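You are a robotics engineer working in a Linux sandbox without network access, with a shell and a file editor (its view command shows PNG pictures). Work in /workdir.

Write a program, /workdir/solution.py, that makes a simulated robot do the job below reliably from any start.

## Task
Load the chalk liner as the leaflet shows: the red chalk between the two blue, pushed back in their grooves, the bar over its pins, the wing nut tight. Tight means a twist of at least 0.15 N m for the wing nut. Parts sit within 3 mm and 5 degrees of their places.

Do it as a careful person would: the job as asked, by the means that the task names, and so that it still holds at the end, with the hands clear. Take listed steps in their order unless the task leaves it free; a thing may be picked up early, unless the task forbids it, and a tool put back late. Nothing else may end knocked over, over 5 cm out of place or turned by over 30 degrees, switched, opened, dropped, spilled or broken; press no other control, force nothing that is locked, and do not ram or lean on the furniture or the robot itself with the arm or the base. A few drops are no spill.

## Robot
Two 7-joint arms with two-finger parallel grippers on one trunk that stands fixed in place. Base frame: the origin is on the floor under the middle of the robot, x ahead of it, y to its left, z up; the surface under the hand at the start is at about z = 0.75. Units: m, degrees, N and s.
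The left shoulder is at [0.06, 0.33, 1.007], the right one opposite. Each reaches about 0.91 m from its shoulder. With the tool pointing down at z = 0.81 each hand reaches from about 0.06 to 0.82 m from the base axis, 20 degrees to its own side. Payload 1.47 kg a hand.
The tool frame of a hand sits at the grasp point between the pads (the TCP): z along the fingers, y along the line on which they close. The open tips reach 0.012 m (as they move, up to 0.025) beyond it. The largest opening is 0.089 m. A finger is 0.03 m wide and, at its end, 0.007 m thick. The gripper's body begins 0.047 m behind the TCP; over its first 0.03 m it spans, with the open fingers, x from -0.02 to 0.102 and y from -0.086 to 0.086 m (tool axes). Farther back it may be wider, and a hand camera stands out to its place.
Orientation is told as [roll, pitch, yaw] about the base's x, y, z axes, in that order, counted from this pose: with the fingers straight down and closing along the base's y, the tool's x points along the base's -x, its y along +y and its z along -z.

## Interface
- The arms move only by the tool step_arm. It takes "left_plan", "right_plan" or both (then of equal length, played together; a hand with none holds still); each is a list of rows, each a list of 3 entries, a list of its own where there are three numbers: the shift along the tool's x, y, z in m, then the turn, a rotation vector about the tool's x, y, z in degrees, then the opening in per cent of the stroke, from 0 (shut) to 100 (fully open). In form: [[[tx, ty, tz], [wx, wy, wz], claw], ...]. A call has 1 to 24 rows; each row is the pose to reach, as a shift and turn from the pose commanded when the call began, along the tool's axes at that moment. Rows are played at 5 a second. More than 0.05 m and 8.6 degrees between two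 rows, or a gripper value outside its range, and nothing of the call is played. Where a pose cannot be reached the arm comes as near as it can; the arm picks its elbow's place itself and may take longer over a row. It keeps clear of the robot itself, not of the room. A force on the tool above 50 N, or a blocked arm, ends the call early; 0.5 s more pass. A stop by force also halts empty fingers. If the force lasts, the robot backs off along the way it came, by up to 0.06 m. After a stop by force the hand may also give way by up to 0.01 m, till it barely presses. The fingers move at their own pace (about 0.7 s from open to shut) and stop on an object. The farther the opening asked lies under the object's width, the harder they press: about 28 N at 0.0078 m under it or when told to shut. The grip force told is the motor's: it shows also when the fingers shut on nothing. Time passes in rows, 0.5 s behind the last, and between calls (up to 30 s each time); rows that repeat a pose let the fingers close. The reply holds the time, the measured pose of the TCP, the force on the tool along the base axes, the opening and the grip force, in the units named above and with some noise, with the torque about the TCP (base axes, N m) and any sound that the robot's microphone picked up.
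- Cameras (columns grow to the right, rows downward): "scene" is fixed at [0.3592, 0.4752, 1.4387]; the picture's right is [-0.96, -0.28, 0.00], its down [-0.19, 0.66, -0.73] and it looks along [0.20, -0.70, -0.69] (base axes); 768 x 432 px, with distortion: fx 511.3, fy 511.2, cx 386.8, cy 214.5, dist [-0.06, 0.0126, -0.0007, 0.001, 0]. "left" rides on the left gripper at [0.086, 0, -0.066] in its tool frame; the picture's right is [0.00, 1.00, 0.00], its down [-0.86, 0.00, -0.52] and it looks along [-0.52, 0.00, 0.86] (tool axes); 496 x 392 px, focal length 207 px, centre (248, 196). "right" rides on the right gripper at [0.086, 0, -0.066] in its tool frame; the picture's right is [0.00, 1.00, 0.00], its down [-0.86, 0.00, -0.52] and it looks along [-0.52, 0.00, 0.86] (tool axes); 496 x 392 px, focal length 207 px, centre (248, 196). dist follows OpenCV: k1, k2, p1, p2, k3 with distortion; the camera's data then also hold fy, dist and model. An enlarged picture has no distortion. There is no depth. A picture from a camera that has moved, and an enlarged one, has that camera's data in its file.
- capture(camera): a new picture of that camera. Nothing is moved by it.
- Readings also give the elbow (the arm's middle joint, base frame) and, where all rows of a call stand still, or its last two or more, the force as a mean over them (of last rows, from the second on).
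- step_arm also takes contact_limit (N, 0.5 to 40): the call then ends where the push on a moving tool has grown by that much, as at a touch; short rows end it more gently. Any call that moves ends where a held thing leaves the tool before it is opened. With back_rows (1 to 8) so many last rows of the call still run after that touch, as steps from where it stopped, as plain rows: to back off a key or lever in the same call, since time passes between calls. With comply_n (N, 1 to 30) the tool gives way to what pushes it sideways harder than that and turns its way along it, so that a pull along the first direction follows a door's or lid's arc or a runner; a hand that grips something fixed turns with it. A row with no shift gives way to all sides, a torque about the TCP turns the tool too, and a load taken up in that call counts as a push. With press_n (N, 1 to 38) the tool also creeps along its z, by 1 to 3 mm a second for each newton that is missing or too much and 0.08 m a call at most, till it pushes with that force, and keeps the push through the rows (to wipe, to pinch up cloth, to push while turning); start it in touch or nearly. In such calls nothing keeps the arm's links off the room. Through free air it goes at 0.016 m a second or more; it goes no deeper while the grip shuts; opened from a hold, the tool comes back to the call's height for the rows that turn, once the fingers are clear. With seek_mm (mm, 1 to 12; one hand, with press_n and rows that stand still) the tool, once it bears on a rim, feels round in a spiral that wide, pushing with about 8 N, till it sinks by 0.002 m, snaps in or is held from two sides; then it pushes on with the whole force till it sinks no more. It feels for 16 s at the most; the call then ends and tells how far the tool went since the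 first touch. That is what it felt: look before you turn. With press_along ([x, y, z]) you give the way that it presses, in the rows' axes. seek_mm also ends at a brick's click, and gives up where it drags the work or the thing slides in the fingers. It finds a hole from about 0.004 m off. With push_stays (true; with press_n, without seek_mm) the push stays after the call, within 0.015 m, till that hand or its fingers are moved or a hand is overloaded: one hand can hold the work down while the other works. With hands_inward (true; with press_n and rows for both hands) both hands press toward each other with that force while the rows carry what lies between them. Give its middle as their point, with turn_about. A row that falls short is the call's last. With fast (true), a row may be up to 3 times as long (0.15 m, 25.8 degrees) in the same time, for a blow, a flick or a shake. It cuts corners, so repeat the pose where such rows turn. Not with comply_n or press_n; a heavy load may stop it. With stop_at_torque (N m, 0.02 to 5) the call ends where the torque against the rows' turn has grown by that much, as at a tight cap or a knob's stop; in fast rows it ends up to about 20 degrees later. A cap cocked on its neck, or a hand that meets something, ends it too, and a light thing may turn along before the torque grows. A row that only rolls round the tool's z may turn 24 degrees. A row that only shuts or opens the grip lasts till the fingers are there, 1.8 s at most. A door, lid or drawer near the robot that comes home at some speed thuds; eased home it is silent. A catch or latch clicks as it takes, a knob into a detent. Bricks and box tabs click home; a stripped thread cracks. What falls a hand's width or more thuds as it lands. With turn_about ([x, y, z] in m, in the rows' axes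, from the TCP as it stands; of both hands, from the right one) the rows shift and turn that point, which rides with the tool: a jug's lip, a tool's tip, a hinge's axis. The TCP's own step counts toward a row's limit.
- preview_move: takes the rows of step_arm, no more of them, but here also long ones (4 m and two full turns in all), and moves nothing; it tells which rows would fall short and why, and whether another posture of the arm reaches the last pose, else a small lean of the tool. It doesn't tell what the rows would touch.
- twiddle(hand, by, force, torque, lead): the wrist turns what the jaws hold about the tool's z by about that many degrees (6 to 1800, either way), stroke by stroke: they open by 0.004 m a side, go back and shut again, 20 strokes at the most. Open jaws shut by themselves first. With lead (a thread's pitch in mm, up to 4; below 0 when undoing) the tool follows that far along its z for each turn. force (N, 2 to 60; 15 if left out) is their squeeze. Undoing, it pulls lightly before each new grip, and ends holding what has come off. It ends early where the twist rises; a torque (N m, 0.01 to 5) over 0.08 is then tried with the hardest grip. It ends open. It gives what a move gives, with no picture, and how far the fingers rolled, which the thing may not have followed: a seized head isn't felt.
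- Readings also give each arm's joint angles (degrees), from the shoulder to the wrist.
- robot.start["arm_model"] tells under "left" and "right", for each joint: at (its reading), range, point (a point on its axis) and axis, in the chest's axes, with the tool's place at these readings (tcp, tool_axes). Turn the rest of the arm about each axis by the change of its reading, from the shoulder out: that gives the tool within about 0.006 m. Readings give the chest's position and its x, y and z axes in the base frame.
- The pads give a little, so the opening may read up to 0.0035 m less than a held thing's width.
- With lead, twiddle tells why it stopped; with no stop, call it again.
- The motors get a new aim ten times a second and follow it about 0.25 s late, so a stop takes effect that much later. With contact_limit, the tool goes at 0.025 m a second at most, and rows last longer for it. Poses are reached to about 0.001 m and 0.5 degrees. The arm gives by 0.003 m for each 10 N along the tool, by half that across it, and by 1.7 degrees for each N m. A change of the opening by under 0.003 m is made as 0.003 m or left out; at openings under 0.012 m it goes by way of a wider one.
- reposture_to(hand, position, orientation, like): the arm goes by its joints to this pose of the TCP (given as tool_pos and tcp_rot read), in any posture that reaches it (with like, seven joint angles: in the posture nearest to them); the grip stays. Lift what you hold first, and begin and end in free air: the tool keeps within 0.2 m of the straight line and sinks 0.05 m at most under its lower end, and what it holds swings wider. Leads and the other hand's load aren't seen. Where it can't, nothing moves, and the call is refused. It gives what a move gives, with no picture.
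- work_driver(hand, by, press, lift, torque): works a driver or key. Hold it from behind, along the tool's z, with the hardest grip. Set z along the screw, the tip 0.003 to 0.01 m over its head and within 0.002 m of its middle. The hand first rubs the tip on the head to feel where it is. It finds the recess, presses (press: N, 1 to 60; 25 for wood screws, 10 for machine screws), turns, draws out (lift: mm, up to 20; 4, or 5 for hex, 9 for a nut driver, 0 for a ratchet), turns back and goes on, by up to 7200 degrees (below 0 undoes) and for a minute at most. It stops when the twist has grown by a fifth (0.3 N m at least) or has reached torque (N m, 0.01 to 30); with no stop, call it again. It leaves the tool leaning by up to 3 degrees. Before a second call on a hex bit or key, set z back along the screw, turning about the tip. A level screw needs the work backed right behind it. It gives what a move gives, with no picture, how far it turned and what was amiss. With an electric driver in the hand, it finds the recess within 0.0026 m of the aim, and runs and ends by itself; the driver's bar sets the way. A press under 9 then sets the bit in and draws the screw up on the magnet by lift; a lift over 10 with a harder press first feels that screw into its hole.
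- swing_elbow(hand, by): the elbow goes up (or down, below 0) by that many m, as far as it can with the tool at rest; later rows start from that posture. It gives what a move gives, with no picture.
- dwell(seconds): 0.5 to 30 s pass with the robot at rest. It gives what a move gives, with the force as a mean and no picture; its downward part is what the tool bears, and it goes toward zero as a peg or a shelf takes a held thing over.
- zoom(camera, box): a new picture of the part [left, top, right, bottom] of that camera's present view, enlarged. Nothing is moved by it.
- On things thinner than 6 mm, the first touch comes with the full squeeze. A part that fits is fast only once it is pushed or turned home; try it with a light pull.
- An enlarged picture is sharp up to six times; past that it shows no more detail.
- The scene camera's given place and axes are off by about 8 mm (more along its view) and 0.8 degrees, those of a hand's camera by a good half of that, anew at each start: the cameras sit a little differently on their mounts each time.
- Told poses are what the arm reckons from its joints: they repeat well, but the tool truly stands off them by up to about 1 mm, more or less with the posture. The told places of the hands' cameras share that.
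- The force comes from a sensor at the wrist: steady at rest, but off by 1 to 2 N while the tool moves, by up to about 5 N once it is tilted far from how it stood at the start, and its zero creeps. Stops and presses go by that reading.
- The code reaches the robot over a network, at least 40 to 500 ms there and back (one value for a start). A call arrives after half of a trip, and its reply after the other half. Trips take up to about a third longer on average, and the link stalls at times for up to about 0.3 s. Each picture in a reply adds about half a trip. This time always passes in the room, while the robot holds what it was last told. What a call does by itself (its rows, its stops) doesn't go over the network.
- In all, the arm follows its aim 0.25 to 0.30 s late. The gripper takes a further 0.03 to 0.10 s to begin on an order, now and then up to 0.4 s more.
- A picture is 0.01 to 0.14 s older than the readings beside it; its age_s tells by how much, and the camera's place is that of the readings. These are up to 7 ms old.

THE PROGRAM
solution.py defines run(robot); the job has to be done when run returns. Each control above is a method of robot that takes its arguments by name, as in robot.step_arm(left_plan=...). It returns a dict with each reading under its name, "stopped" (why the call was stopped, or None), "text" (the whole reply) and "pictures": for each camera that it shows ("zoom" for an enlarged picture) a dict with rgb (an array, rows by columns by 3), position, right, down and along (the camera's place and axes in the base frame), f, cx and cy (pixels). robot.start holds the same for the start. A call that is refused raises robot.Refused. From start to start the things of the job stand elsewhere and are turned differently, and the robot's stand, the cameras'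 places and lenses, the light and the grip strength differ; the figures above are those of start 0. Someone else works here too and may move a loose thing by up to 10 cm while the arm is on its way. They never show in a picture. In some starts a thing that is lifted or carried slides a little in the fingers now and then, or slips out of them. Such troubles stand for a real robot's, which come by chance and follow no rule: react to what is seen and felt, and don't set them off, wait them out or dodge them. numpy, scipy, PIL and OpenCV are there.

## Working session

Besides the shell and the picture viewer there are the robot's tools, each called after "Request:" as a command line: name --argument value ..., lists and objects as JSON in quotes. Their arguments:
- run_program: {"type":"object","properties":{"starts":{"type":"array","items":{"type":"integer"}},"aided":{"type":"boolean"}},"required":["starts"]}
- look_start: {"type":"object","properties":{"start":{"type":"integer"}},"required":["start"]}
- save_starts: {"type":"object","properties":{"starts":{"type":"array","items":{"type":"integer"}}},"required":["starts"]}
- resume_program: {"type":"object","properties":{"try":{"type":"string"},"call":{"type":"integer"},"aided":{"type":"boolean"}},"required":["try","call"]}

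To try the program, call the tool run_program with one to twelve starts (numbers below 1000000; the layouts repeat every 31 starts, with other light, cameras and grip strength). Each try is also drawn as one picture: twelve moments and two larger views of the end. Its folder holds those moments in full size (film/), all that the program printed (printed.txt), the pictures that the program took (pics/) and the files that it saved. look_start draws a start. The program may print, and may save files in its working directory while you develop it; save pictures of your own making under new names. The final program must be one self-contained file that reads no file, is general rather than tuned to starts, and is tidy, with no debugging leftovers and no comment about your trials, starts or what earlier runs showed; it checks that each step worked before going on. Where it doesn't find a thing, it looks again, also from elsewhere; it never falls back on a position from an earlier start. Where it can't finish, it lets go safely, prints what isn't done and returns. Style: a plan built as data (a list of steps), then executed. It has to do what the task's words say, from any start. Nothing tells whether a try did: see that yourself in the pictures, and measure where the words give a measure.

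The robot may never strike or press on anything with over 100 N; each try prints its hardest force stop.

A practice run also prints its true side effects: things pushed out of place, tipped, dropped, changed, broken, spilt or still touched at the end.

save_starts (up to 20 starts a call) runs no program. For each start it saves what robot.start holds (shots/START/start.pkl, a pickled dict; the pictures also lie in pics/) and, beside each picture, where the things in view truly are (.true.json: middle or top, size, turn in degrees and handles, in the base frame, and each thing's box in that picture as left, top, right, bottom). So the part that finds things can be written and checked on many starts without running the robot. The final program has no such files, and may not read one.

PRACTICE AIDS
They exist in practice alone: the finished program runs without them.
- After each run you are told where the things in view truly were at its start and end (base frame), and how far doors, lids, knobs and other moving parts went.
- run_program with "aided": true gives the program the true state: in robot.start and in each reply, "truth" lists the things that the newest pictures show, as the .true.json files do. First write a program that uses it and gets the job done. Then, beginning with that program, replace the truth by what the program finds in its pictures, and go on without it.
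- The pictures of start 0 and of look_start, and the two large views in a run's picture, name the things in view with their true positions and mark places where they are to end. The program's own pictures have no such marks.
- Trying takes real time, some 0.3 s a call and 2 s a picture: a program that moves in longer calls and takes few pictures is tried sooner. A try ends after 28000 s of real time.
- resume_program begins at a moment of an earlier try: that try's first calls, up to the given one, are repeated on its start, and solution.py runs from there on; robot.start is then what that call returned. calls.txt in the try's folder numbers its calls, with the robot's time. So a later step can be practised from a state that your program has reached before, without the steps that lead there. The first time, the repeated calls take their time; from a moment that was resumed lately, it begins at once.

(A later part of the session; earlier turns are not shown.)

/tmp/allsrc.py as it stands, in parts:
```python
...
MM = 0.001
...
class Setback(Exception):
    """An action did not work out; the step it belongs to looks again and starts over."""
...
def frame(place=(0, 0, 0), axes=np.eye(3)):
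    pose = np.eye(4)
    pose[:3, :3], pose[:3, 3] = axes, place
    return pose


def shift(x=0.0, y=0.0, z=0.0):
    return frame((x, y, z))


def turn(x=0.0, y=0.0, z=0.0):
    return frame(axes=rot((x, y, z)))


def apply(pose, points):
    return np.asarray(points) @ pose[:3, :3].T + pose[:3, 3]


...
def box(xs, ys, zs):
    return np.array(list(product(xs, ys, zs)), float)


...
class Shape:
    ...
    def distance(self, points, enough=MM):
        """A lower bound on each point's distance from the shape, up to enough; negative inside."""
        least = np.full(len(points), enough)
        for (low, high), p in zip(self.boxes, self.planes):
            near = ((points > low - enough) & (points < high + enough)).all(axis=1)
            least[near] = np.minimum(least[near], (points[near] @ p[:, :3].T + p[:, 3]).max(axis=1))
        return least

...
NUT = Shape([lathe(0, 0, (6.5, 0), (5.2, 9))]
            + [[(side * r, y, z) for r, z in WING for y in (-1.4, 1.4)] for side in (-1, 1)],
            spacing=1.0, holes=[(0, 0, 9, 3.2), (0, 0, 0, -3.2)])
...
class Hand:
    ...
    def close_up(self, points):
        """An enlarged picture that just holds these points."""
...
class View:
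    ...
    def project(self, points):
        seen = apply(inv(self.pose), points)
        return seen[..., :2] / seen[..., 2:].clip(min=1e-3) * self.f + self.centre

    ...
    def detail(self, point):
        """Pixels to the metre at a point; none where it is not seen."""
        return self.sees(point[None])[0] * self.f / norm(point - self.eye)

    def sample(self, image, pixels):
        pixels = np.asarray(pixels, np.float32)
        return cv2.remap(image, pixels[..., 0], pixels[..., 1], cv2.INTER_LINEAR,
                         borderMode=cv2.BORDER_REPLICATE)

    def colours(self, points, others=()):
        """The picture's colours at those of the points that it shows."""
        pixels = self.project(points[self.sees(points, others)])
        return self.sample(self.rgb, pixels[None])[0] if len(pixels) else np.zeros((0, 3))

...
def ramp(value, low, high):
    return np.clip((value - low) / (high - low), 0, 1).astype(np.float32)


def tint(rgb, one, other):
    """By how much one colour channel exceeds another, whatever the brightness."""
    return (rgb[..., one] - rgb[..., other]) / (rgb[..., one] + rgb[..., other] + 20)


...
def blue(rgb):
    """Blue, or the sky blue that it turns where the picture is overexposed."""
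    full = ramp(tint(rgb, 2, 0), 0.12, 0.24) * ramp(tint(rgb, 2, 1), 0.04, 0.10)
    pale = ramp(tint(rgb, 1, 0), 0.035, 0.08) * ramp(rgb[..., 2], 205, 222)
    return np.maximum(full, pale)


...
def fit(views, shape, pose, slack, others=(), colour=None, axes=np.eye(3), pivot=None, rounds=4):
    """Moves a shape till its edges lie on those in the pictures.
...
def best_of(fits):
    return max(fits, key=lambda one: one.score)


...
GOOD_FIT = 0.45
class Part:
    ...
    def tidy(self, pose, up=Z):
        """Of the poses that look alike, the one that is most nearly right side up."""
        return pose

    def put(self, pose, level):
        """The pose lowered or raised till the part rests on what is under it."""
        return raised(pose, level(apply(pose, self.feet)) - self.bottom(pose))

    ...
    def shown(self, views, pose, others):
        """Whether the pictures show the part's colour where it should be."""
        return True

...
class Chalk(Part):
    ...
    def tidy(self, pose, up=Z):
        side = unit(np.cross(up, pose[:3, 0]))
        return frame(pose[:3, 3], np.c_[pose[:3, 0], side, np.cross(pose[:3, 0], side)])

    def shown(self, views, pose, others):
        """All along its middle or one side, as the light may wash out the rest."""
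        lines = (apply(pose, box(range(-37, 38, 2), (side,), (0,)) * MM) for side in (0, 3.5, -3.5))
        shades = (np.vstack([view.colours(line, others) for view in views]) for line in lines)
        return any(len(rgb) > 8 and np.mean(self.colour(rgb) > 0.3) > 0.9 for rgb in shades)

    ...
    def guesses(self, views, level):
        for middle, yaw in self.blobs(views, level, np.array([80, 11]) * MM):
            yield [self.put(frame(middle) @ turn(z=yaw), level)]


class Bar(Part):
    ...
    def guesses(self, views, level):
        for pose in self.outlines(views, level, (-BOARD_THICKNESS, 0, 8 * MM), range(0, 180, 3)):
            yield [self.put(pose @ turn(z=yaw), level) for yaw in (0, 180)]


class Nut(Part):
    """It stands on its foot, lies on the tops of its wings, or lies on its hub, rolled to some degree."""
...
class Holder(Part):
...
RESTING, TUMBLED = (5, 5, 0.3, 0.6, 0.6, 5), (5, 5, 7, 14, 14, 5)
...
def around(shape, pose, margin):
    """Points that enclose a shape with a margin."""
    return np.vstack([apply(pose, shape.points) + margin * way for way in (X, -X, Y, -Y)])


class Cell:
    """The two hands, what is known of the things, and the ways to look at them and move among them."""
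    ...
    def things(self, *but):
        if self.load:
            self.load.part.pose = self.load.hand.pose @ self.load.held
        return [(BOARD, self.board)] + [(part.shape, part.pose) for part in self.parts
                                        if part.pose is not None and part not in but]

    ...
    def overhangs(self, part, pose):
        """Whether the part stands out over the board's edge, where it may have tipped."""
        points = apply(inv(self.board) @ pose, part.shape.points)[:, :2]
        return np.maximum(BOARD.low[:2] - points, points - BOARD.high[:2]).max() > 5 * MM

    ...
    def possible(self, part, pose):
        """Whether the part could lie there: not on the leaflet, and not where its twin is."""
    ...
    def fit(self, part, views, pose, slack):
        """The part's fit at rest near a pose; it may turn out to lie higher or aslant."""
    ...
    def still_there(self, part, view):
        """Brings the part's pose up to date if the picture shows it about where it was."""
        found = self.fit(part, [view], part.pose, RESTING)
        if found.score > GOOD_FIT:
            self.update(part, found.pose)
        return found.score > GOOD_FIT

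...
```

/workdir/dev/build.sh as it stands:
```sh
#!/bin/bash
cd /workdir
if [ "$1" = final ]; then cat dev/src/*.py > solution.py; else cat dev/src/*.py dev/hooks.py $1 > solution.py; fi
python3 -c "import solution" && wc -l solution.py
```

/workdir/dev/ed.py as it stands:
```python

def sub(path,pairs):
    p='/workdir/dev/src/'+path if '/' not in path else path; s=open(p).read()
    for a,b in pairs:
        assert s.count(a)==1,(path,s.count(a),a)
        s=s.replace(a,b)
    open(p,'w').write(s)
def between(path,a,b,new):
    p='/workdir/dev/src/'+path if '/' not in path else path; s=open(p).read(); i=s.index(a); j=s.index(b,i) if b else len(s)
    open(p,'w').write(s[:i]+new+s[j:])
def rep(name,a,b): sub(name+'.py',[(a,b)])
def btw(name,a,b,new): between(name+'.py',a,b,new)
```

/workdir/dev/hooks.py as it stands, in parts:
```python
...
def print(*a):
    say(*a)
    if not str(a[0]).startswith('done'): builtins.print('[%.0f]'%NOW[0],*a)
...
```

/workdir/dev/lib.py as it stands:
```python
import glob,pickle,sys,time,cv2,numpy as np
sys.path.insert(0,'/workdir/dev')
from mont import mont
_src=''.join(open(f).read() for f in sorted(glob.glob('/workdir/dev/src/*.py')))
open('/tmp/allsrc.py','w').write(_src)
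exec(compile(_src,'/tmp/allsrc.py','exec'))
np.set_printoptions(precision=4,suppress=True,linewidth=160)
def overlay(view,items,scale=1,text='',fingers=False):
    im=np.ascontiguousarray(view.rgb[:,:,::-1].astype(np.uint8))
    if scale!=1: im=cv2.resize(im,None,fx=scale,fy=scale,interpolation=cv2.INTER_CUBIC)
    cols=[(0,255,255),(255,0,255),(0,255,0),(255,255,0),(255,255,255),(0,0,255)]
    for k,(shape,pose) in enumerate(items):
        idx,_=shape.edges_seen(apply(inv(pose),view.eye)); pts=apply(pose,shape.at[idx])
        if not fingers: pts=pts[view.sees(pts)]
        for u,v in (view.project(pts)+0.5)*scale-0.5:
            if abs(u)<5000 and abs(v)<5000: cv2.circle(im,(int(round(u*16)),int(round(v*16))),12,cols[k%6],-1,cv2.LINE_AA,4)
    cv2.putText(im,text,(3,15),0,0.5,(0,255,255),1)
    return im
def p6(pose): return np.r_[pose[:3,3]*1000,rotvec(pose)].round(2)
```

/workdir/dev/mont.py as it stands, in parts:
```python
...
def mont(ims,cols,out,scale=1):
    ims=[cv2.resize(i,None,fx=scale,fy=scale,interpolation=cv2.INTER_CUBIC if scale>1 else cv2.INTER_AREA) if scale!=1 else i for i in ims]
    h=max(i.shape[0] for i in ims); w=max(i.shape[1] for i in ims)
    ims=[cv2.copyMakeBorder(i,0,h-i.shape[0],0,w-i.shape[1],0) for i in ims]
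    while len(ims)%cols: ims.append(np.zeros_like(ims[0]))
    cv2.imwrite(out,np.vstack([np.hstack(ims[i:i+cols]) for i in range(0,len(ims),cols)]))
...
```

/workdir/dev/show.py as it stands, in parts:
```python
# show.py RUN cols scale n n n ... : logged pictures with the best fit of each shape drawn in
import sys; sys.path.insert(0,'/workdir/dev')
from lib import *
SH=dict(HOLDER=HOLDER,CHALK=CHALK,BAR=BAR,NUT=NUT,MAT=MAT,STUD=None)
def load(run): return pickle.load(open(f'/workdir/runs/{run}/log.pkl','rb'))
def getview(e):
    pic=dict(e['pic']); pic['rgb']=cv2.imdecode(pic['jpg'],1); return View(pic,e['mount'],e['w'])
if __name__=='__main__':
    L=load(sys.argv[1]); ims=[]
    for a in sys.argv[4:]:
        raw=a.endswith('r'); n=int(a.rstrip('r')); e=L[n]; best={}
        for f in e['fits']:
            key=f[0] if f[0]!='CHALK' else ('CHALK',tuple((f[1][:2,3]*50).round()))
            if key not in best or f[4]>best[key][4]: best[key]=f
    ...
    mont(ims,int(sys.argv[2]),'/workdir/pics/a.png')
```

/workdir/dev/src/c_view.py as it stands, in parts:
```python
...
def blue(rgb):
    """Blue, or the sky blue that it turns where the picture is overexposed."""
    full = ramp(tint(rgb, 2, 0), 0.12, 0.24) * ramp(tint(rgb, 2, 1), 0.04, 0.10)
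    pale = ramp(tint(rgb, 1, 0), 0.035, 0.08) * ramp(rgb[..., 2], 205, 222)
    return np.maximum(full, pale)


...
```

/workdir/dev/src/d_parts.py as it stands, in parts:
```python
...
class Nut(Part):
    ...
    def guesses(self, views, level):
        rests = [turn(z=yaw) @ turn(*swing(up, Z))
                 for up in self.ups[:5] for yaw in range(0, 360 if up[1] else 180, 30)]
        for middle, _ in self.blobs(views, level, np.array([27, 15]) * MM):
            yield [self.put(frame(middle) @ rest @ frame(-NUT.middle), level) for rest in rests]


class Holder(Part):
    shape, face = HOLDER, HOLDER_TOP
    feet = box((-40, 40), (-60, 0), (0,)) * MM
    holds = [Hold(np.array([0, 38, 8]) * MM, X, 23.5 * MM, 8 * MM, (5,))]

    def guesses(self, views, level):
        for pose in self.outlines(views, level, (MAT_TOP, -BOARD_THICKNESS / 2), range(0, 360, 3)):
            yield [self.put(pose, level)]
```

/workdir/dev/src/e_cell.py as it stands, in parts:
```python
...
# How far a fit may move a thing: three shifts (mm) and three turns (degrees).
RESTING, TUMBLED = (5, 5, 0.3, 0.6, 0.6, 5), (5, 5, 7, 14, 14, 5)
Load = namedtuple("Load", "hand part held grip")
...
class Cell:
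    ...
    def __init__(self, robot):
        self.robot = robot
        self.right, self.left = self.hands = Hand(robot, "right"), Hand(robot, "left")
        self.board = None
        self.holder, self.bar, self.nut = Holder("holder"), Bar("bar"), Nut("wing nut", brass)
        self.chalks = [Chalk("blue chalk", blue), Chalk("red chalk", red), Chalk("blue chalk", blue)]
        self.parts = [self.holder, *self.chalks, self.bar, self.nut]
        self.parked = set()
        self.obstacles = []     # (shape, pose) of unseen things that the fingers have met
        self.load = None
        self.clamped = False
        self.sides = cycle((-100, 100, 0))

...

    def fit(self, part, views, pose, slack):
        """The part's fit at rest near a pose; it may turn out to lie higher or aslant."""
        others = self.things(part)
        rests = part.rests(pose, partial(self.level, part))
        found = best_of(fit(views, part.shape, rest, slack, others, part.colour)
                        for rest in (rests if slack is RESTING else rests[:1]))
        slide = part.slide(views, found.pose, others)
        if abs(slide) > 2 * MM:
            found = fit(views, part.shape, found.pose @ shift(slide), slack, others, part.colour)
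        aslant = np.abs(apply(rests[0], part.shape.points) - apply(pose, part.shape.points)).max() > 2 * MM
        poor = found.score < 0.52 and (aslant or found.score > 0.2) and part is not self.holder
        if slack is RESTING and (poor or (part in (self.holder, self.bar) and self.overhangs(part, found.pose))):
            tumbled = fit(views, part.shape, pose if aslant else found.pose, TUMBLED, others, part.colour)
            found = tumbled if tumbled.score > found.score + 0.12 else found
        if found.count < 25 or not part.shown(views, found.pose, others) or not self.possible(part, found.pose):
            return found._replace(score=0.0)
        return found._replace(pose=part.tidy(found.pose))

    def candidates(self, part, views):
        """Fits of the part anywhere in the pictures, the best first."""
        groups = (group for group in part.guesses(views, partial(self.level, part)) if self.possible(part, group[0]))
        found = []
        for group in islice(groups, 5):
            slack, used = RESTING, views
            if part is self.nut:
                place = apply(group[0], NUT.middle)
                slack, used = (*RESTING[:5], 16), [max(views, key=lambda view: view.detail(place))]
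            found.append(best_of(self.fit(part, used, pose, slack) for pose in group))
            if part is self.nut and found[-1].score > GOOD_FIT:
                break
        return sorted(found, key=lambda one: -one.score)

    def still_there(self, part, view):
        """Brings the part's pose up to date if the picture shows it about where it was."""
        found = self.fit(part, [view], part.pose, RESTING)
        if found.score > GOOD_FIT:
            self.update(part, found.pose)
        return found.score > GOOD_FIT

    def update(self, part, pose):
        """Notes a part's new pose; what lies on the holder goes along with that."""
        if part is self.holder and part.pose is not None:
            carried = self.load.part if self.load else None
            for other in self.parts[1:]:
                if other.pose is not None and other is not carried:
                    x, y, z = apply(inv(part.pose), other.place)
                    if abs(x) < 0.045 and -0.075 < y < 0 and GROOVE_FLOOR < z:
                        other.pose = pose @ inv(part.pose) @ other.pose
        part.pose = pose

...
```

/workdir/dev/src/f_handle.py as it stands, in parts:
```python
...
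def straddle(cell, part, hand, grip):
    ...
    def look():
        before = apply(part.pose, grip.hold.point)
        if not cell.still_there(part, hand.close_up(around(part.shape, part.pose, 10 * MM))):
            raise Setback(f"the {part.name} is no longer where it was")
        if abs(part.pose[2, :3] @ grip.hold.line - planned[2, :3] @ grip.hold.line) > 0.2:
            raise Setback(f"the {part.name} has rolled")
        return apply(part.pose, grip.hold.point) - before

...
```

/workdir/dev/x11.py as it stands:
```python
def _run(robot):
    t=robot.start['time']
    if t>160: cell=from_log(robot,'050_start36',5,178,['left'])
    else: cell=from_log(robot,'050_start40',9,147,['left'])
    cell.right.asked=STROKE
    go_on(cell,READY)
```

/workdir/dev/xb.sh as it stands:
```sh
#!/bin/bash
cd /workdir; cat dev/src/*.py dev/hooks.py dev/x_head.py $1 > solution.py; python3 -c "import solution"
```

View /workdir/pics/a.png

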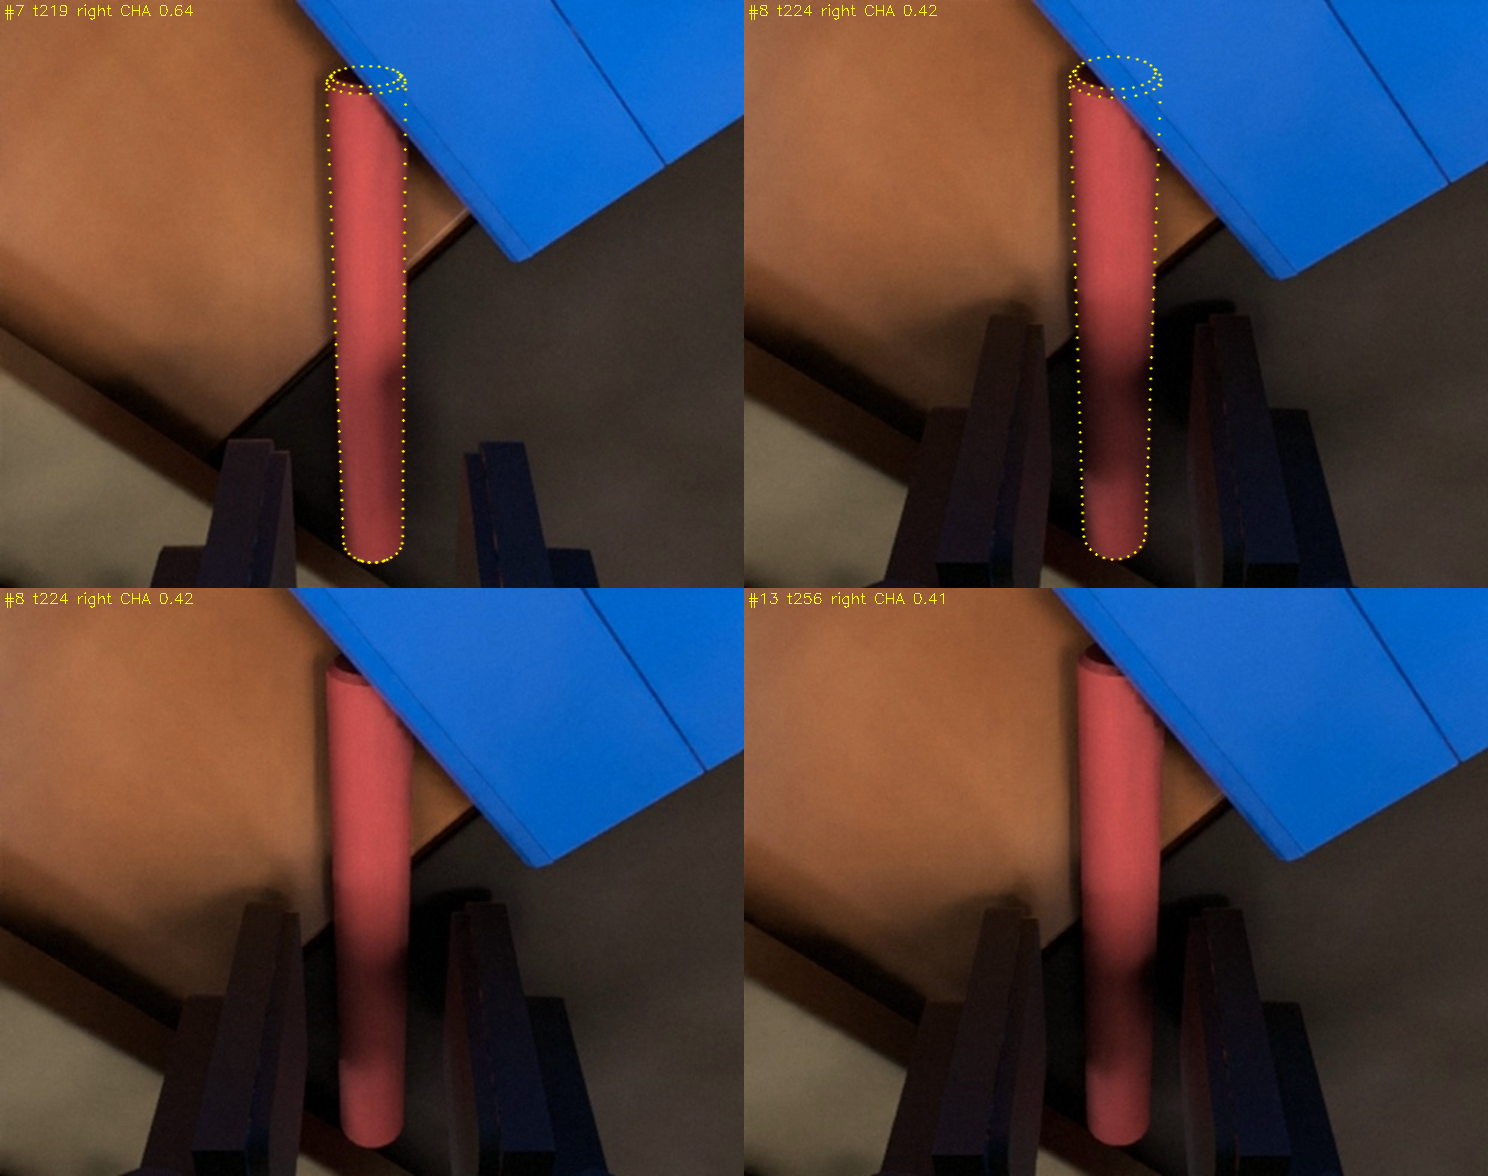

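```bash
cd /workdir; cat > /tmp/t_sat.py <<'EOF'
import sys; sys.path.insert(0,'/workdir/dev')
from show import *
out=[]
for r in sorted(glob.glob('/workdir/runs/0[45][09]_start*'))+sorted(glob.glob('/workdir/runs/035_*')):
    try: L=load(r.split('/')[-1])
    except Exception: continue
    t=[]
    for e in L[8:30]:
        fs=[f for f in e['fits'] if f[0]=='CHALK' and f[4]>0.7]
        if not fs: continue
        v=getview(e); c=v.colours(apply(fs[-1][3],box(range(-30,31,5),(-3.5,0,3.5),(0,))*MM))
        if len(c) and np.mean(blue(c))>0.5: t+=list(tint(c,2,0))
    if t: out.append(tuple(np.percentile(t,(50,99)).round(2).tolist()))
print(out)
L=load('051_start36'); v=getview(L[8]); print([(tuple(int(k) for k in v.rgb[y,x]),round(float(tint(v.rgb[y,x],2,0)),2)) for x,y in ((400,60),(330,130),(300,105),(450,100),(270,70))])
L=load('050_start36'); v=getview(L[32]); print([(tuple(int(k) for k in v.rgb[y,x]),round(float(tint(v.rgb[y,x],2,0)),2)) for x,y in ((300,230),(280,190),(400,230),(250,260))])
EOF
python3 /tmp/t_sat.py
```

```text
[(0.4, 0.44), (0.34, 0.38), (0.43, 0.45), (0.35, 0.42), (0.38, 0.45), (0.4, 0.46), (0.38, 0.4), (0.38, 0.44), (0.39, 0.41), (0.36, 0.42), (0.4, 0.46), (0.36, 0.39), (0.41, 0.45), (0.42, 0.44), (0.44, 0.47), (0.38, 0.4), (0.39, 0.42), (0.43, 0.47), (0.38, 0.41), (0.43, 0.45), (0.41, 0.46), (0.41, 0.44), (0.37, 0.39), (0.44, 0.47)]
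[((18, 102, 198), 0.76), ((6, 94, 188), 0.85), ((14, 101, 195), 0.79), ((9, 97, 198), 0.83), ((5, 98, 197), 0.86)]
[((1, 109, 217), 0.91), ((27, 118, 223), 0.73), ((0, 97, 204), 0.91), ((4, 112, 220), 0.89)]
```

```bash
cd /workdir; cat > /tmp/e4.py <<'EOF'
import sys; sys.path.insert(0,'/workdir/dev')
from ed import *
rep('c_view','''    """Blue, or the sky blue that it turns where the picture is overexposed."""
    full = ramp(tint(rgb, 2, 0), 0.12, 0.24) * ramp(tint(rgb, 2, 1), 0.04, 0.10)
''','''    """The chalk's soft blue, or the sky blue that it turns where the picture is overexposed."""
    full = ramp(np.abs(tint(rgb, 2, 0) - 0.4), 0.28, 0.16) * ramp(tint(rgb, 2, 1), 0.04, 0.10)
''')
rep('e_cell','''        self.load = None
        self.clamped''','''        self.missed = None      # the part and the place at which a look from the grasp last missed it
        self.load = None
        self.clamped''')
rep('e_cell','''    def update(self, part, pose):''','''    def look_again(self, part, hand):
        """A last look at a part from the hand that goes for it.

        Where such a look has missed it before and it was found there all the same, the view is to blame.
        """
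        if not self.still_there(part, hand.close_up(around(part.shape, part.pose, 10 * MM))):
            missed, self.missed = self.missed, (part, part.place)
            if missed is None or missed[0] is not part or norm(missed[1] - part.place) > 4 * MM:
                raise Setback(f"the {part.name} is no longer where it was")

    def update(self, part, pose):''')
rep('f_handle','''        if not cell.still_there(part, hand.close_up(around(part.shape, part.pose, 10 * MM))):
            raise Setback(f"the {part.name} is no longer where it was")
        if abs(''','''        cell.look_again(part, hand)
        if abs(''')
rep('f_handle','''            if not cell.still_there(part, hand.close_up(around(part.shape, part.pose, 10 * MM))):
                raise Setback(f"the {part.name} is no longer where it was")
''','''            cell.look_again(part, hand)
''')
EOF
python3 /tmp/e4.py; dev/build.sh; dev/xb.sh dev/x11.py
```

```text
2072 solution.py
```

Request:
resume_program --try "050_start36" --call 113 --aided true

```text
start 36: the program ran to its end; ended at 1576 s after 831 calls; force stops 0; side effects: none; picture: runs/053_start36/film.png
truly, at the start (base frame, m): blue chalk middle [0.676, -0.335, 0.775], turned -90.0 degrees; red chalk middle [0.631, -0.335, 0.775], turned -90.0 degrees; blue chalk middle [0.721, -0.335, 0.775], turned -90.0 degrees; clamp bar middle [0.67, 0.07, 0.774], turned 180.0 degrees; wing nut middle [0.765, 0.07, 0.771], turned -90.0 degrees; liner holder middle [0.675, -0.108, 0.781], turned 180.0 degrees
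truly, at the end (base frame, m): blue chalk middle [0.639, -0.185, 0.778], turned -90.0 degrees; red chalk middle [0.674, -0.185, 0.778], turned -90.0 degrees; blue chalk middle [0.708, -0.185, 0.778], turned 89.0 degrees; clamp bar middle [0.674, -0.146, 0.787], turned 179.0 degrees; wing nut middle [0.583, -0.068, 0.765], turned -140.0 degrees; liner holder middle [0.674, -0.106, 0.781], turned 179.0 degrees; liner parts board middle [0.695, -0.13, 0.764], turned -90.0 degrees; stationery drawer middle [0.464, -0.05, 0.637], slid to 0.0 (shut 0.0, open 0.27); liner leaflet middle [0.926, -0.148, 0.883], turned -92.0 degrees; index card middle [0.76, 0.27, 0.751], turned -87.0 degrees
truly, parts that move: white-clipped folder cover turns from 0 (shut) to 182 (open) degrees: -0 at the start, -0 to -0 on the way, -0 at the end; manila folder cover turns from 0 (shut) to 182 (open) degrees: -0 at the start, -0 to -0 on the way, -0 at the end; navy folder cover turns from 0 (shut) to 182 (open) degrees: -0 at the start, -0 to -0 on the way, -0 at the end; stationery drawer slides from 0 (shut) to 270 (open) mm: 0 at the start, 0 to 0 on the way, 0 at the end
[193]   setback: the fingers met something on their way down
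[231]   setback: the red chalk is no longer where it was
[336]   setback: the right hand was stopped: stopped in row 1 (right hand): the held thing left the tool; the commanded pose is now the measured one
[461]   setback: the fingers did not shut on the wing nut
[523]   setback: the fingers did not shut on the wing nut
[590]   setback: the fingers did not shut on the wing nut
[646]   setback: the fingers did not shut on the wing nut
[701]   setback: the fingers did not shut on the wing nut
[758]   setback: the fingers did not shut on the wing nut
[815]   setback: the fingers did not shut on the wing nut
[912]   setback: the right hand was stopped: stopped in row 7 (right hand): the held thing left the tool; the commanded pose is now the measured one
[1044]   setback: the wing nut is nowhere to be seen
[1176]   setback: the wing nut is nowhere to be seen
[1239]   setback: the wing nut lies where no hand can take it
[1319]   setback: the wing nut lies where no hand can take it
[1461]   setback: the wing nut is nowhere to be seen
[1576]   setback: the wing nut is nowhere to be seen
[1576] NOT DONE ['the wing nut on its thread', 'the chalks not shaken out', 'the wing nut run down', 'the chalks right back before they are clamped', 'the wing nut tight', 'every part seen in its place', 'the hands clear']
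```

```bash
cd /workdir; grep -v on_holder runs/053_start36/trace.txt | awk -F'[][]' '($2>430 && $2<463) || ($2>815 && $2<1330)' | grep -vE "holder|chalk|see bar|done|reposture|seat_bar" | sed -E 's/ \[ *-?[0-9]+\. .*\]$//' | cut -c1-200
```

```text
[ 440.7]   confirm wing nut #62 True best 0.59 770.3 71.7 767.4 0.1 0.5 90.3
[ 440.7] pick wing nut left cost 1.43 w 2.8 tool [766.8  71.7 801.7] z [ 0.17  0.   -0.99] x
[ 452.7]   see wing nut #63 True score 0.59 n 181 moved [-4.6 -8.3  2.5] at 765.7 63.3 769.8 -0.0 -0.4 90.0
[ 458.2]   see wing nut #64 True score 0.61 n 171 moved [-0.3 -0.4  0. ] at 765.4 62.9 769.9 -0.6 -0.2 90.0
[ 460.7]   setback: the fingers did not shut on the wing nut
[ 460.7] == make_safe ()
[ 844.9] == start_nut ()
[ 855.3]   confirm wing nut #151 True best 0.54 768.3 70.8 762.1 0.4 0.6 106.6
[ 855.3] pick wing nut left cost 1.71 w 2.8 tool [765.7  74.6 796.3] z [ 0.13 -0.18 -0.98] x [ 0.26 -0.94  0.21] held -2.8 0.0 34.4 0.0 168.1 -0.0
[ 863.6]   see wing nut #152 True score 0.57 n 205 moved [-3. -0.  0.] at 765.3 70.8 762.1 -0.7 -0.7 105.9
[ 869.1]   see wing nut #153 True score 0.54 n 198 moved [ 0.3  0.3 -0.1] at 765.6 71.1 762.1 -0.5 -0.1 106.3
[ 871.9]   held #154 -3.4 -1.5 35.8 0.3 168.1 0.2 score ['0.65'] w 2.9
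[ 871.9] put_down 518.4 -65.7 750.1 0.0 0.0 0.1 tool z [-0.21  0.   -0.98] x [-0.98  0.    0.21] wrist_at 125
[ 877.3]   held #155 -3.4 -1.5 36.0 0.3 168.1 0.2 score ['0.64'] w 2.9
[ 880.9] STOP left stopped in row 6 (left hand): the force on the tool changed by as much as was asked; the commanded pose now li at [521.9 -64.6 784.5] F [ 0.8  0.7 -0.2] M [-0.09  0.11  0.01]
[ 886.1]   confirm wing nut #156 True best 0.55 514.8 -66.4 750.1 0.3 -0.2 0.9
[ 886.1] pick wing nut right cost 0.00 w 2.8 tool [514.8 -66.6 784.8] z
[ 900.6]   see wing nut #157 True score 0.67 n 206 moved [1.9 2.  0.1] at 516.7 -64.3 750.2 0.0 0.1 -0.4
[ 905.3]   see wing nut #158 True score 0.64 n 145 moved [-0.2  0.   0. ] at 516.5 -64.3 750.2 0.0 -0.0 -0.1
[ 908.0]   held #159 -0.1 0.1 33.6 0.3 179.8 -0.1 score ['0.58'] w 2.9
[ 911.5] STOP right stopped in row 7 (right hand): the held thing left the tool; the commanded pose is now the measured one at [ 630.8 -116.7  839.4] F [0.1 0.6 0. ] M [-0.1   0.05  0.  ]
[ 911.5]   setback: the right hand was stopped: stopped in row 7 (right hand): the held thing left the tool; the commanded pose is now the measured one
[ 911.5] == make_safe ()
[ 914.2]   confirm wing nut #160 False best 0.03 517.1 -63.3 766.4 0.6 -0.4 -0.1
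[ 924.6]   confirm wing nut #163 False best 0.35 584.4 -72.5 760.0 101.3 73.8 42.6
[ 930.2]   confirm wing nut #164 False best 0.33 581.8 -72.6 760.0 87.6 95.0 54.8
[ 945.0]   confirm wing nut #167 False best 0.63 584.9 -61.1 756.6 82.7 41.9 41.9
[ 950.9]   confirm wing nut #168 False best 0.37 584.0 -66.4 750.1 0.0 0.1 45.7
[ 965.4]   confirm wing nut #173 False best 0.31 586.5 -82.9 756.6 -6.7 -115.9 -113.2
[ 981.9]   confirm wing nut #176 False best 0.37 583.3 -67.2 756.6 60.3 72.9 53.5
[ 987.8]   confirm wing nut #177 False best 0.55 583.4 -65.8 756.6 60.6 72.6 53.0
[ 999.2]   confirm wing nut #180 False best 0.36 586.0 -56.6 756.6 88.5 16.8 -8.2
[1017.8]   confirm wing nut #183 False best 0.35 584.5 -64.4 760.0 98.0 79.5 46.0
[1030.4]   confirm wing nut #186 False best 0.30 587.2 -53.2 756.6 66.3 65.3 44.5
[1044.4]   setback: the wing nut is nowhere to be seen
[1061.2] == start_nut ()
[1069.5]   confirm wing nut #202 False best 0.35 586.9 -57.9 756.6 88.9 15.1 -10.0
[1084.0]   confirm wing nut #205 False best 0.32 590.1 -58.9 756.6 90.3 6.2 -19.0
[1089.3]   confirm wing nut #206 False best 0.30 573.4 -73.6 756.6 58.9 83.4 83.4
[1103.2]   confirm wing nut #209 False best 0.31 582.7 -49.8 756.6 86.9 23.4 -1.4
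[1122.4]   confirm wing nut #212 False best 0.36 585.4 -70.2 760.0 98.1 79.3 45.8
[1143.8]   confirm wing nut #215 False best 0.25 592.5 -59.9 756.6 30.2 -110.0 -109.9
[1170.2]   confirm wing nut #222 False best 0.30 588.2 -50.1 756.6 84.4 31.4 6.8
[1176.2]   setback: the wing nut is nowhere to be seen
[1176.2] == make_safe ()
[1191.8] == start_nut ()
[1202.4]   confirm wing nut #236 False best 0.34 580.2 -58.4 760.0 114.8 39.6 22.9
[1216.0]   confirm wing nut #239 False best 0.33 573.9 -71.2 756.6 68.6 70.3 70.3
[1227.7]   confirm wing nut #242 False best 0.31 586.6 -73.5 768.6 89.5 -31.3 -54.7
[1238.7]   confirm wing nut #245 True best 0.61 582.9 -61.4 756.5 80.2 77.7 62.9
[1238.7] scoop wing nut
[1238.7] rake wing nut
[1238.7]   setback: the wing nut lies where no hand can take it
[1238.7] == make_safe ()
[1260.4] == start_nut ()
[1262.3]   confirm wing nut #255 False best 0.25 582.9 -61.4 756.5 80.2 77.7 62.9
[1282.0]   confirm wing nut #258 False best 0.32 590.1 -60.8 756.6 89.7 10.3 -14.8
[1287.3]   confirm wing nut #259 False best 0.36 590.1 -60.8 756.6 89.7 10.3 -14.8
[1299.4]   confirm wing nut #262 False best 0.35 585.4 -75.4 756.6 1.4 126.6 126.7
[1305.0]   confirm wing nut #263 False best 0.46 576.5 -72.7 756.6 84.5 51.5 72.7
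[1319.2]   confirm wing nut #266 True best 0.46 583.9 -61.3 756.6 70.5 67.3 67.3
[1319.2] scoop wing nut
[1319.2] rake wing nut
[1319.2]   setback: the wing nut lies where no hand can take it
[1319.2] == make_safe ()
```

```bash
cd /workdir; python3 dev/show.py 053_start36 3 1.1 163 167 177 186 245 263; grep -n " 91[14]\.[0-9] s" runs/053_start36/calls.txt; head -3 runs/053_start36/calls.txt
```

```text
611:611 911.5 s step_arm
613:613 914.2 s step_arm
614:614 914.3 s zoom
1 3.2 s step_arm
2 7.6 s reposture_to
3 11.6 s step_arm
```

View /workdir/pics/a.png

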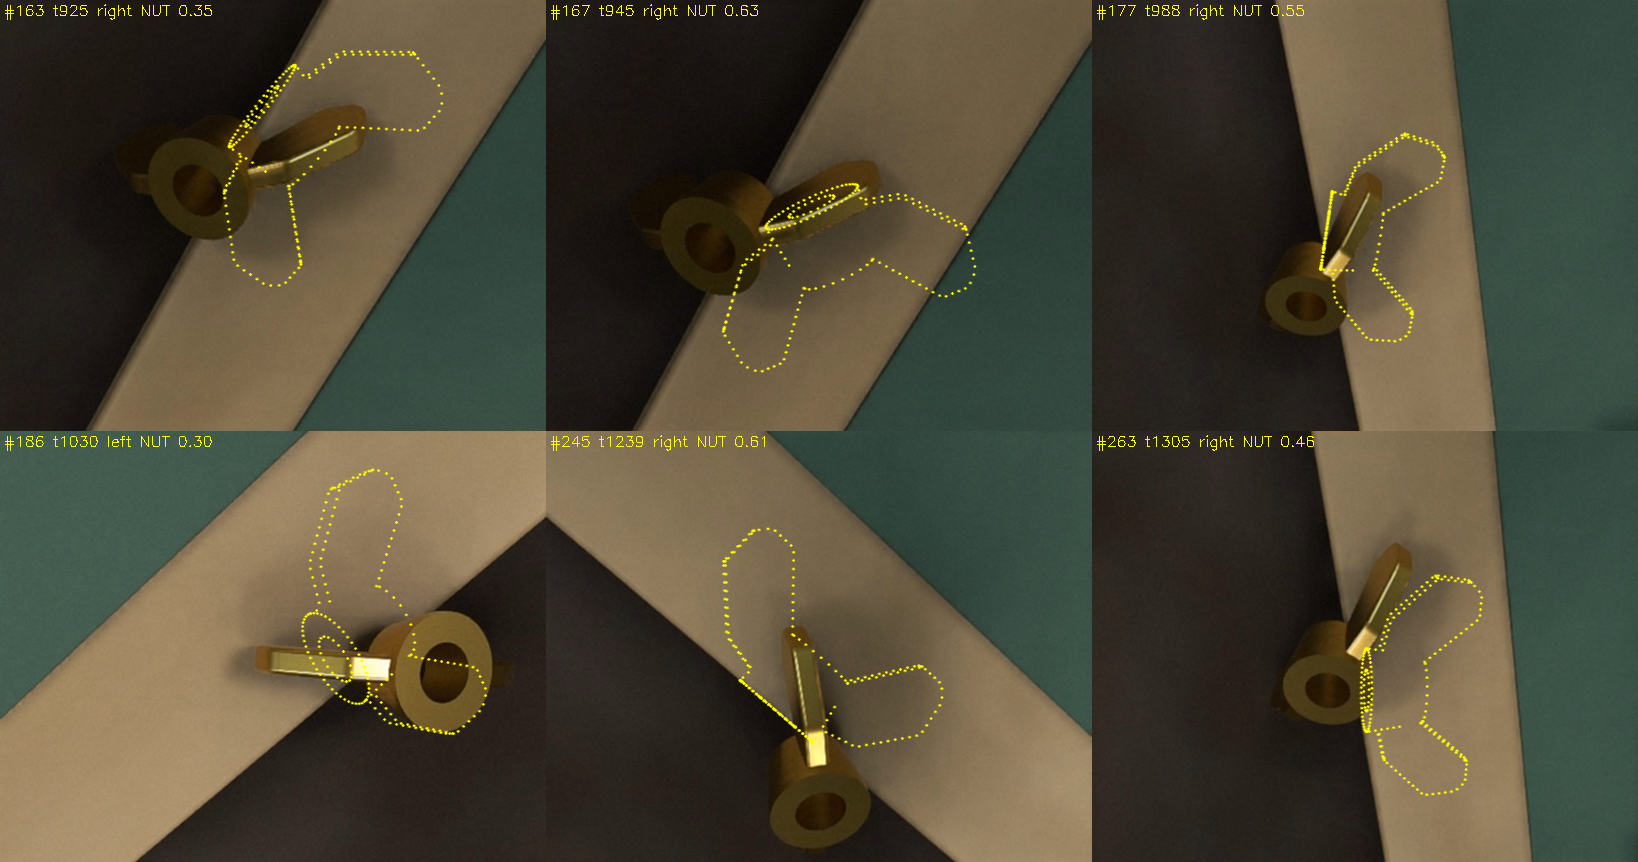

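```bash
cd /workdir; cat > /tmp/e5.py <<'EOF'
import sys; sys.path.insert(0,'/workdir/dev')
from ed import *
rep('d_parts','''            yield [self.put(frame(middle) @ rest @ frame(-NUT.middle), level) for rest in rests]
''','''            yield [self.put(frame(middle) @ rest @ frame(-NUT.middle), level) for rest in rests]

    def tumbles(self, view, middle):
        """Poses near a point, at any angle, in which its silhouette best covers its colour."""
        centre, cell = view.project(middle), MM * view.f / norm(middle - view.eye)
        grid = np.stack(np.meshgrid(*[np.arange(-32, 33)] * 2), axis=-1)
        patch, found = 2 * self.colour(view.sample(view.rgb, centre + grid * cell)) - 1, []
        for axes in Rotation.from_quat(np.random.default_rng(0).normal(size=(3000, 4))).as_matrix():
            pose, silhouette = frame(middle, axes) @ frame(-NUT.middle), np.zeros((45, 45), np.float32)
            for corners in NUT.corners:
                outline = 16 * ((view.project(apply(pose, corners)) - centre) / cell + 22)
                cv2.fillConvexPoly(silhouette, cv2.convexHull(outline.astype(np.int32)), 1, shift=4)
            _, cover, _, at = cv2.minMaxLoc(cv2.matchTemplate(patch, silhouette, cv2.TM_CCORR))
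            found.append((cover, frame(view.pose[:3, :2] @ (np.array(at) - 10) * MM) @ pose))
        return [pose for _, pose in sorted(found, key=lambda entry: -entry[0])[:24]]
''')
rep('e_cell','RESTING, TUMBLED = (5, 5, 0.3, 0.6, 0.6, 5), (5, 5, 7, 14, 14, 5)','RESTING, TUMBLED, ANYHOW = (5, 5, 0.3, 0.6, 0.6, 5), (5, 5, 7, 14, 14, 5), (3, 3, 7, 15, 15, 15)')
btw('e_cell','    def fit(self, part, views, pose, slack):','    def still_there','''    def fit(self, part, views, pose, slack):
        """The part's fit at rest near a pose; it may turn out to lie higher or aslant."""
        def fitted(start, slack):
            one = fit(views, part.shape, start, slack, others, part.colour)
            sunk = sum(np.mean(shape.distance(apply(inv(there) @ one.pose, part.shape.at)) < -1.5 * MM)
                       for shape, there in others)
            return one if sunk < 0.12 and one.count >= 25 else one._replace(score=0.0)

        others = self.things(part)
        rests = [pose] if slack is ANYHOW else part.rests(pose, partial(self.level, part))
        found = best_of(fitted(rest, slack) for rest in (rests if slack is RESTING else rests[:1]))
        slide = part.slide(views, found.pose, others)
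        if abs(slide) > 2 * MM:
            found = fitted(found.pose @ shift(slide), slack)
        aslant = np.abs(apply(rests[0], part.shape.points) - apply(pose, part.shape.points)).max() > 2 * MM
        poor = found.score < 0.52 and (aslant or not 0 < found.score < 0.2) and part is not self.holder
        if slack is RESTING and (poor or (part in (self.holder, self.bar) and self.overhangs(part, found.pose))):
            tumbled = fitted(pose if aslant else found.pose, TUMBLED)
            found = tumbled if tumbled.score > found.score + 0.12 else found
        if not part.shown(views, found.pose, others) or not self.possible(part, found.pose):
            return found._replace(score=0.0)
        return found._replace(pose=part.tidy(found.pose))

    def fit_nut(self, views, rests):
        """The nut's best fit in one of these poses at rest, or else caught on an edge at any angle."""
        place = apply(rests[0], NUT.middle)
        view = max(views, key=lambda view: view.detail(place))
        found = best_of(self.fit(self.nut, [view], pose, (*RESTING[:5], 16)) for pose in rests)
        if found.score > 0.52:
            return found
        tumbled = best_of(self.fit(self.nut, [view], pose, ANYHOW) for pose in self.nut.tumbles(view, place))
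        return tumbled if tumbled.score > found.score + 0.08 else found

    def candidates(self, part, views):
        """Fits of the part anywhere in the pictures, the best first."""
        groups = (group for group in part.guesses(views, partial(self.level, part)) if self.possible(part, group[0]))
        found = []
        for group in islice(groups, 5):
            if part is not self.nut:
                found.append(best_of(self.fit(part, views, pose, RESTING) for pose in group))
                continue
            found.append(self.fit_nut(views, group))
            if found[-1].score > GOOD_FIT:
                break
        return sorted(found, key=lambda one: -one.score)

''')
EOF
python3 /tmp/e5.py; cat dev/t_nut2.py | head -30
cat > dev/t_tumb.py <<'EOF'
import sys; sys.path.insert(0,'/workdir/dev')
from show import *
def mkcell(e):
    c=Cell.__new__(Cell); c.board=e['board']; c.holder,c.bar,c.nut=Holder('holder'),Bar('bar'),Nut('wing nut',brass)
    c.chalks=[Chalk('blue chalk',blue),Chalk('red chalk',red),Chalk('blue chalk',blue)]; c.parts=[c.holder,*c.chalks,c.bar,c.nut]; c.load=None; c.obstacles=[]
    for p,q in zip(c.parts,e['parts']): p.pose=q
    return c
if __name__=='__main__':
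    L=load(sys.argv[1]); ims=[]
    for n in map(int,sys.argv[2:]):
        e=L[n]; c=mkcell(e); v=getview(e); t=time.time(); f=c.candidates(c.nut,[v])
        print(n,e['side'],'%.1fs'%(time.time()-t),[('%.2f'%g.score,g.count,(apply(g.pose,NUT.middle)*1000).round(1),g.pose[2,:3].round(2)) for g in f[:2]])
        ims.append(overlay(v,[(NUT,f[0].pose)] if f else [],0.8,'#%d %.2f'%(n,f[0].score if f else 0)))
    mont(ims,4,'/workdir/pics/a.png')
EOF
python3 dev/t_tumb.py 053_start36 162 163 164 167 168 173 176 177 186 245 255 263
```

```text
import sys; sys.path.insert(0,'dev')
from lib import *
for s in (0,21,14):
    L,T,b=pickle.load(open(f'runs/014_start{s}/log.pkl','rb'))
    c=np.array([t for t in T if t['name']=='wing nut'][0]['centre']); cb=np.array([t for t in T if t['name']=='clamp bar'][0]['centre'])
    touch={sd:r['pose'][2,3]-0.0242 for t,sd,r,p in L if t=='touch'}
    for n in (4,5):
        vs=[View(p,None,r['w']) for t,sd,r,p in L if sd=='left' and t.startswith('cal')]
        m=find_mat(vs[:2],touch['left']+0.013); mount,board,err=calibrate(vs[:n],m.pose)
        V={(t,sd):View(p,mount,r['w']) for t,sd,r,p in L if p is not None and sd=='left'}
        print(s,n,'mount',p6(mount),'touch',touch['left'])
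        if s!=14:
          for k in ('nut0z','nut1z'):
            for sz in (0.01,3):
                f=fit([V[k,'left']],NUT,shift(c[0],c[1],board[2,3])@turn(z=90),(3,3,sz,1,1,5),colour=brass,rounds=4); print('   ',k,sz,((f.pose[:3,3]-[c[0],c[1],board[2,3]])*1000).round(2),round(f.score,2))
        for k in ('bar0z','bar1z'):
            for sz in (0.01,3):
                f=fit([V[k,'left']],BAR,shift(cb[0],cb[1],board[2,3]+0.012),(3,3,sz,1,1,3),rounds=4); print('   ',k,sz,((f.pose[:3,3]-[cb[0],cb[1],board[2,3]+0.012])*1000).round(2),rotvec(f.pose).round(2),round(f.score,2))
162 right 6.9s [('0.45', 178, array([584.9, -69.5, 761.3]), array([-0.45, -0.17, -0.88]))]
163 right 7.1s [('0.58', 196, array([582.3, -67.4, 767.6]), array([ 0.43, -0.18, -0.89]))]
164 right 7.1s [('0.59', 194, array([582.2, -67.3, 767.8]), array([-0.42,  0.18, -0.89]))]
167 right 7.0s [('0.60', 197, array([582.2, -67.1, 767.7]), array([ 0.43, -0.18, -0.89]))]
168 right 8.8s [('0.59', 195, array([582. , -67. , 768.1]), array([ 0.43, -0.18, -0.89]))]
173 right 6.9s [('0.60', 196, array([581.8, -67.8, 766.5]), array([-0.39,  0.19, -0.9 ]))]
176 right 7.6s [('0.57', 185, array([582.5, -67.1, 768. ]), array([ 0.42, -0.18, -0.89]))]
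177 right 7.2s [('0.59', 183, array([582.5, -68.5, 765.1]), array([ 0.39, -0.18, -0.9 ]))]
186 left 6.6s [('0.59', 187, array([589.3, -69.5, 773.2]), array([-0.41,  0.21, -0.89]))]
245 right 7.4s [('0.57', 171, array([583.3, -66.9, 769.1]), array([-0.44,  0.15, -0.88]))]
255 right 6.7s [('0.59', 191, array([581.6, -69.1, 769. ]), array([ 0.37, -0.18, -0.91]))]
263 right 6.6s [('0.57', 182, array([582.7, -67.3, 768.1]), array([ 0.42, -0.18, -0.89]))]
```

View /workdir/pics/a.png

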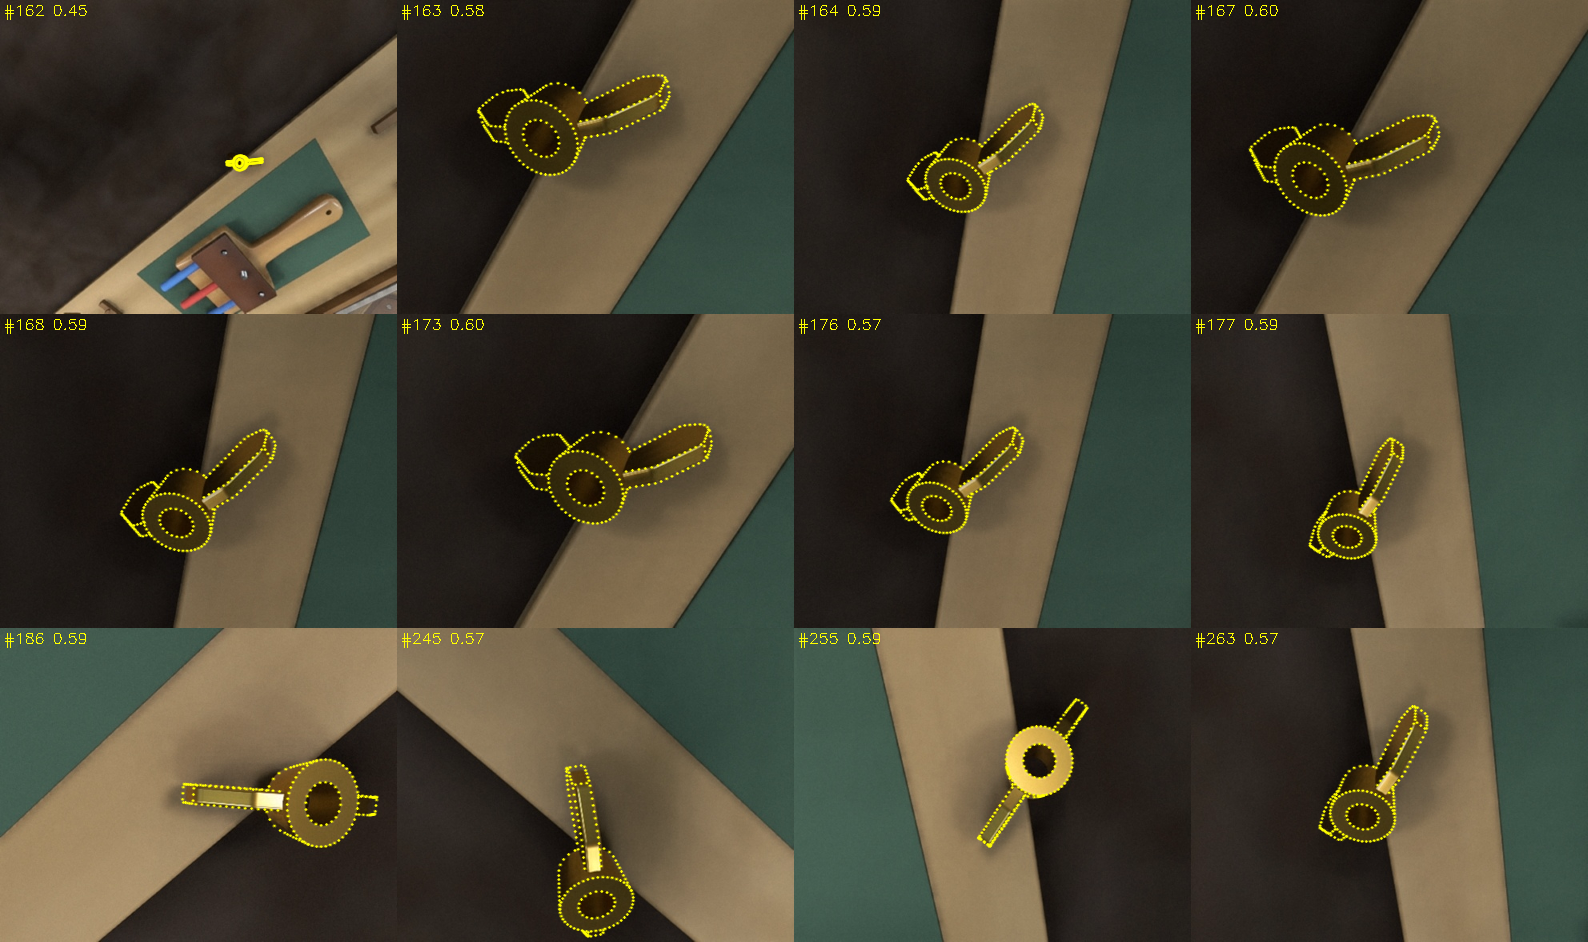

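```bash
cd /workdir; python3 - <<'EOF'
import sys; sys.path.insert(0,'/workdir/dev')
from ed import *
rep('e_cell','(aslant or not 0 < found.score < 0.2)','(aslant or found.score > 0.2)')
EOF
cat > dev/t_tumb2.py <<'EOF'
import sys; sys.path.insert(0,'/workdir/dev')
from t_tumb import *
ims=[]; tot=0
for r in sys.argv[2:]:
    L=load(r)
    for n,e in enumerate(L):
        old=[f for f in e['fits'] if f[0]=='NUT']
        if n<8 or len(old)<20: continue
        c=mkcell(e); v=getview(e); f=c.candidates(c.nut,[v]); tot+=1
        if not f: continue
        o=max(old,key=lambda f:f[4]); same=norm(apply(o[3],NUT.points)-apply(f[0].pose,NUT.points),axis=1).max()<2*MM or norm(apply(o[3]@turn(z=180),NUT.points)-apply(f[0].pose,NUT.points),axis=1).max()<2*MM
        if not same and max(f[0].score,o[4])>0.3:
            print(r,n,'old %.2f new %.2f'%(o[4],f[0].score),flush=True); ims.append(overlay(v,[(NUT,f[0].pose)],0.7,'%s #%d %.2f>%.2f'%(r,n,o[4],f[0].score)))
print(tot); mont(ims[:24],6,'/workdir/pics/%s.png'%sys.argv[1])
EOF
(OMP_NUM_THREADS=1 timeout 560 python3 dev/t_tumb2.py a 050_start33 050_start38 050_start32 049_start25 > /tmp/o1 &  OMP_NUM_THREADS=1 timeout 560 python3 dev/t_tumb2.py b 050_start39 049_start26 050_start35 050_start37 052_start40 > /tmp/o2; wait); cat /tmp/o1 /tmp/o2
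```

```text
050_start33 147 old 0.56 new 0.65
050_start32 56 old 0.63 new 0.58
050_start32 61 old 0.58 new 0.50
049_start25 58 old 0.60 new 0.44
13
050_start39 95 old 0.29 new 0.52
049_start26 60 old 0.23 new 0.46
049_start26 61 old 0.44 new 0.50
050_start35 57 old 0.57 new 0.66
050_start35 63 old 0.57 new 0.57
050_start37 67 old 0.65 new 0.66
052_start40 65 old 0.58 new 0.54
052_start40 76 old 0.69 new 0.53
25
```

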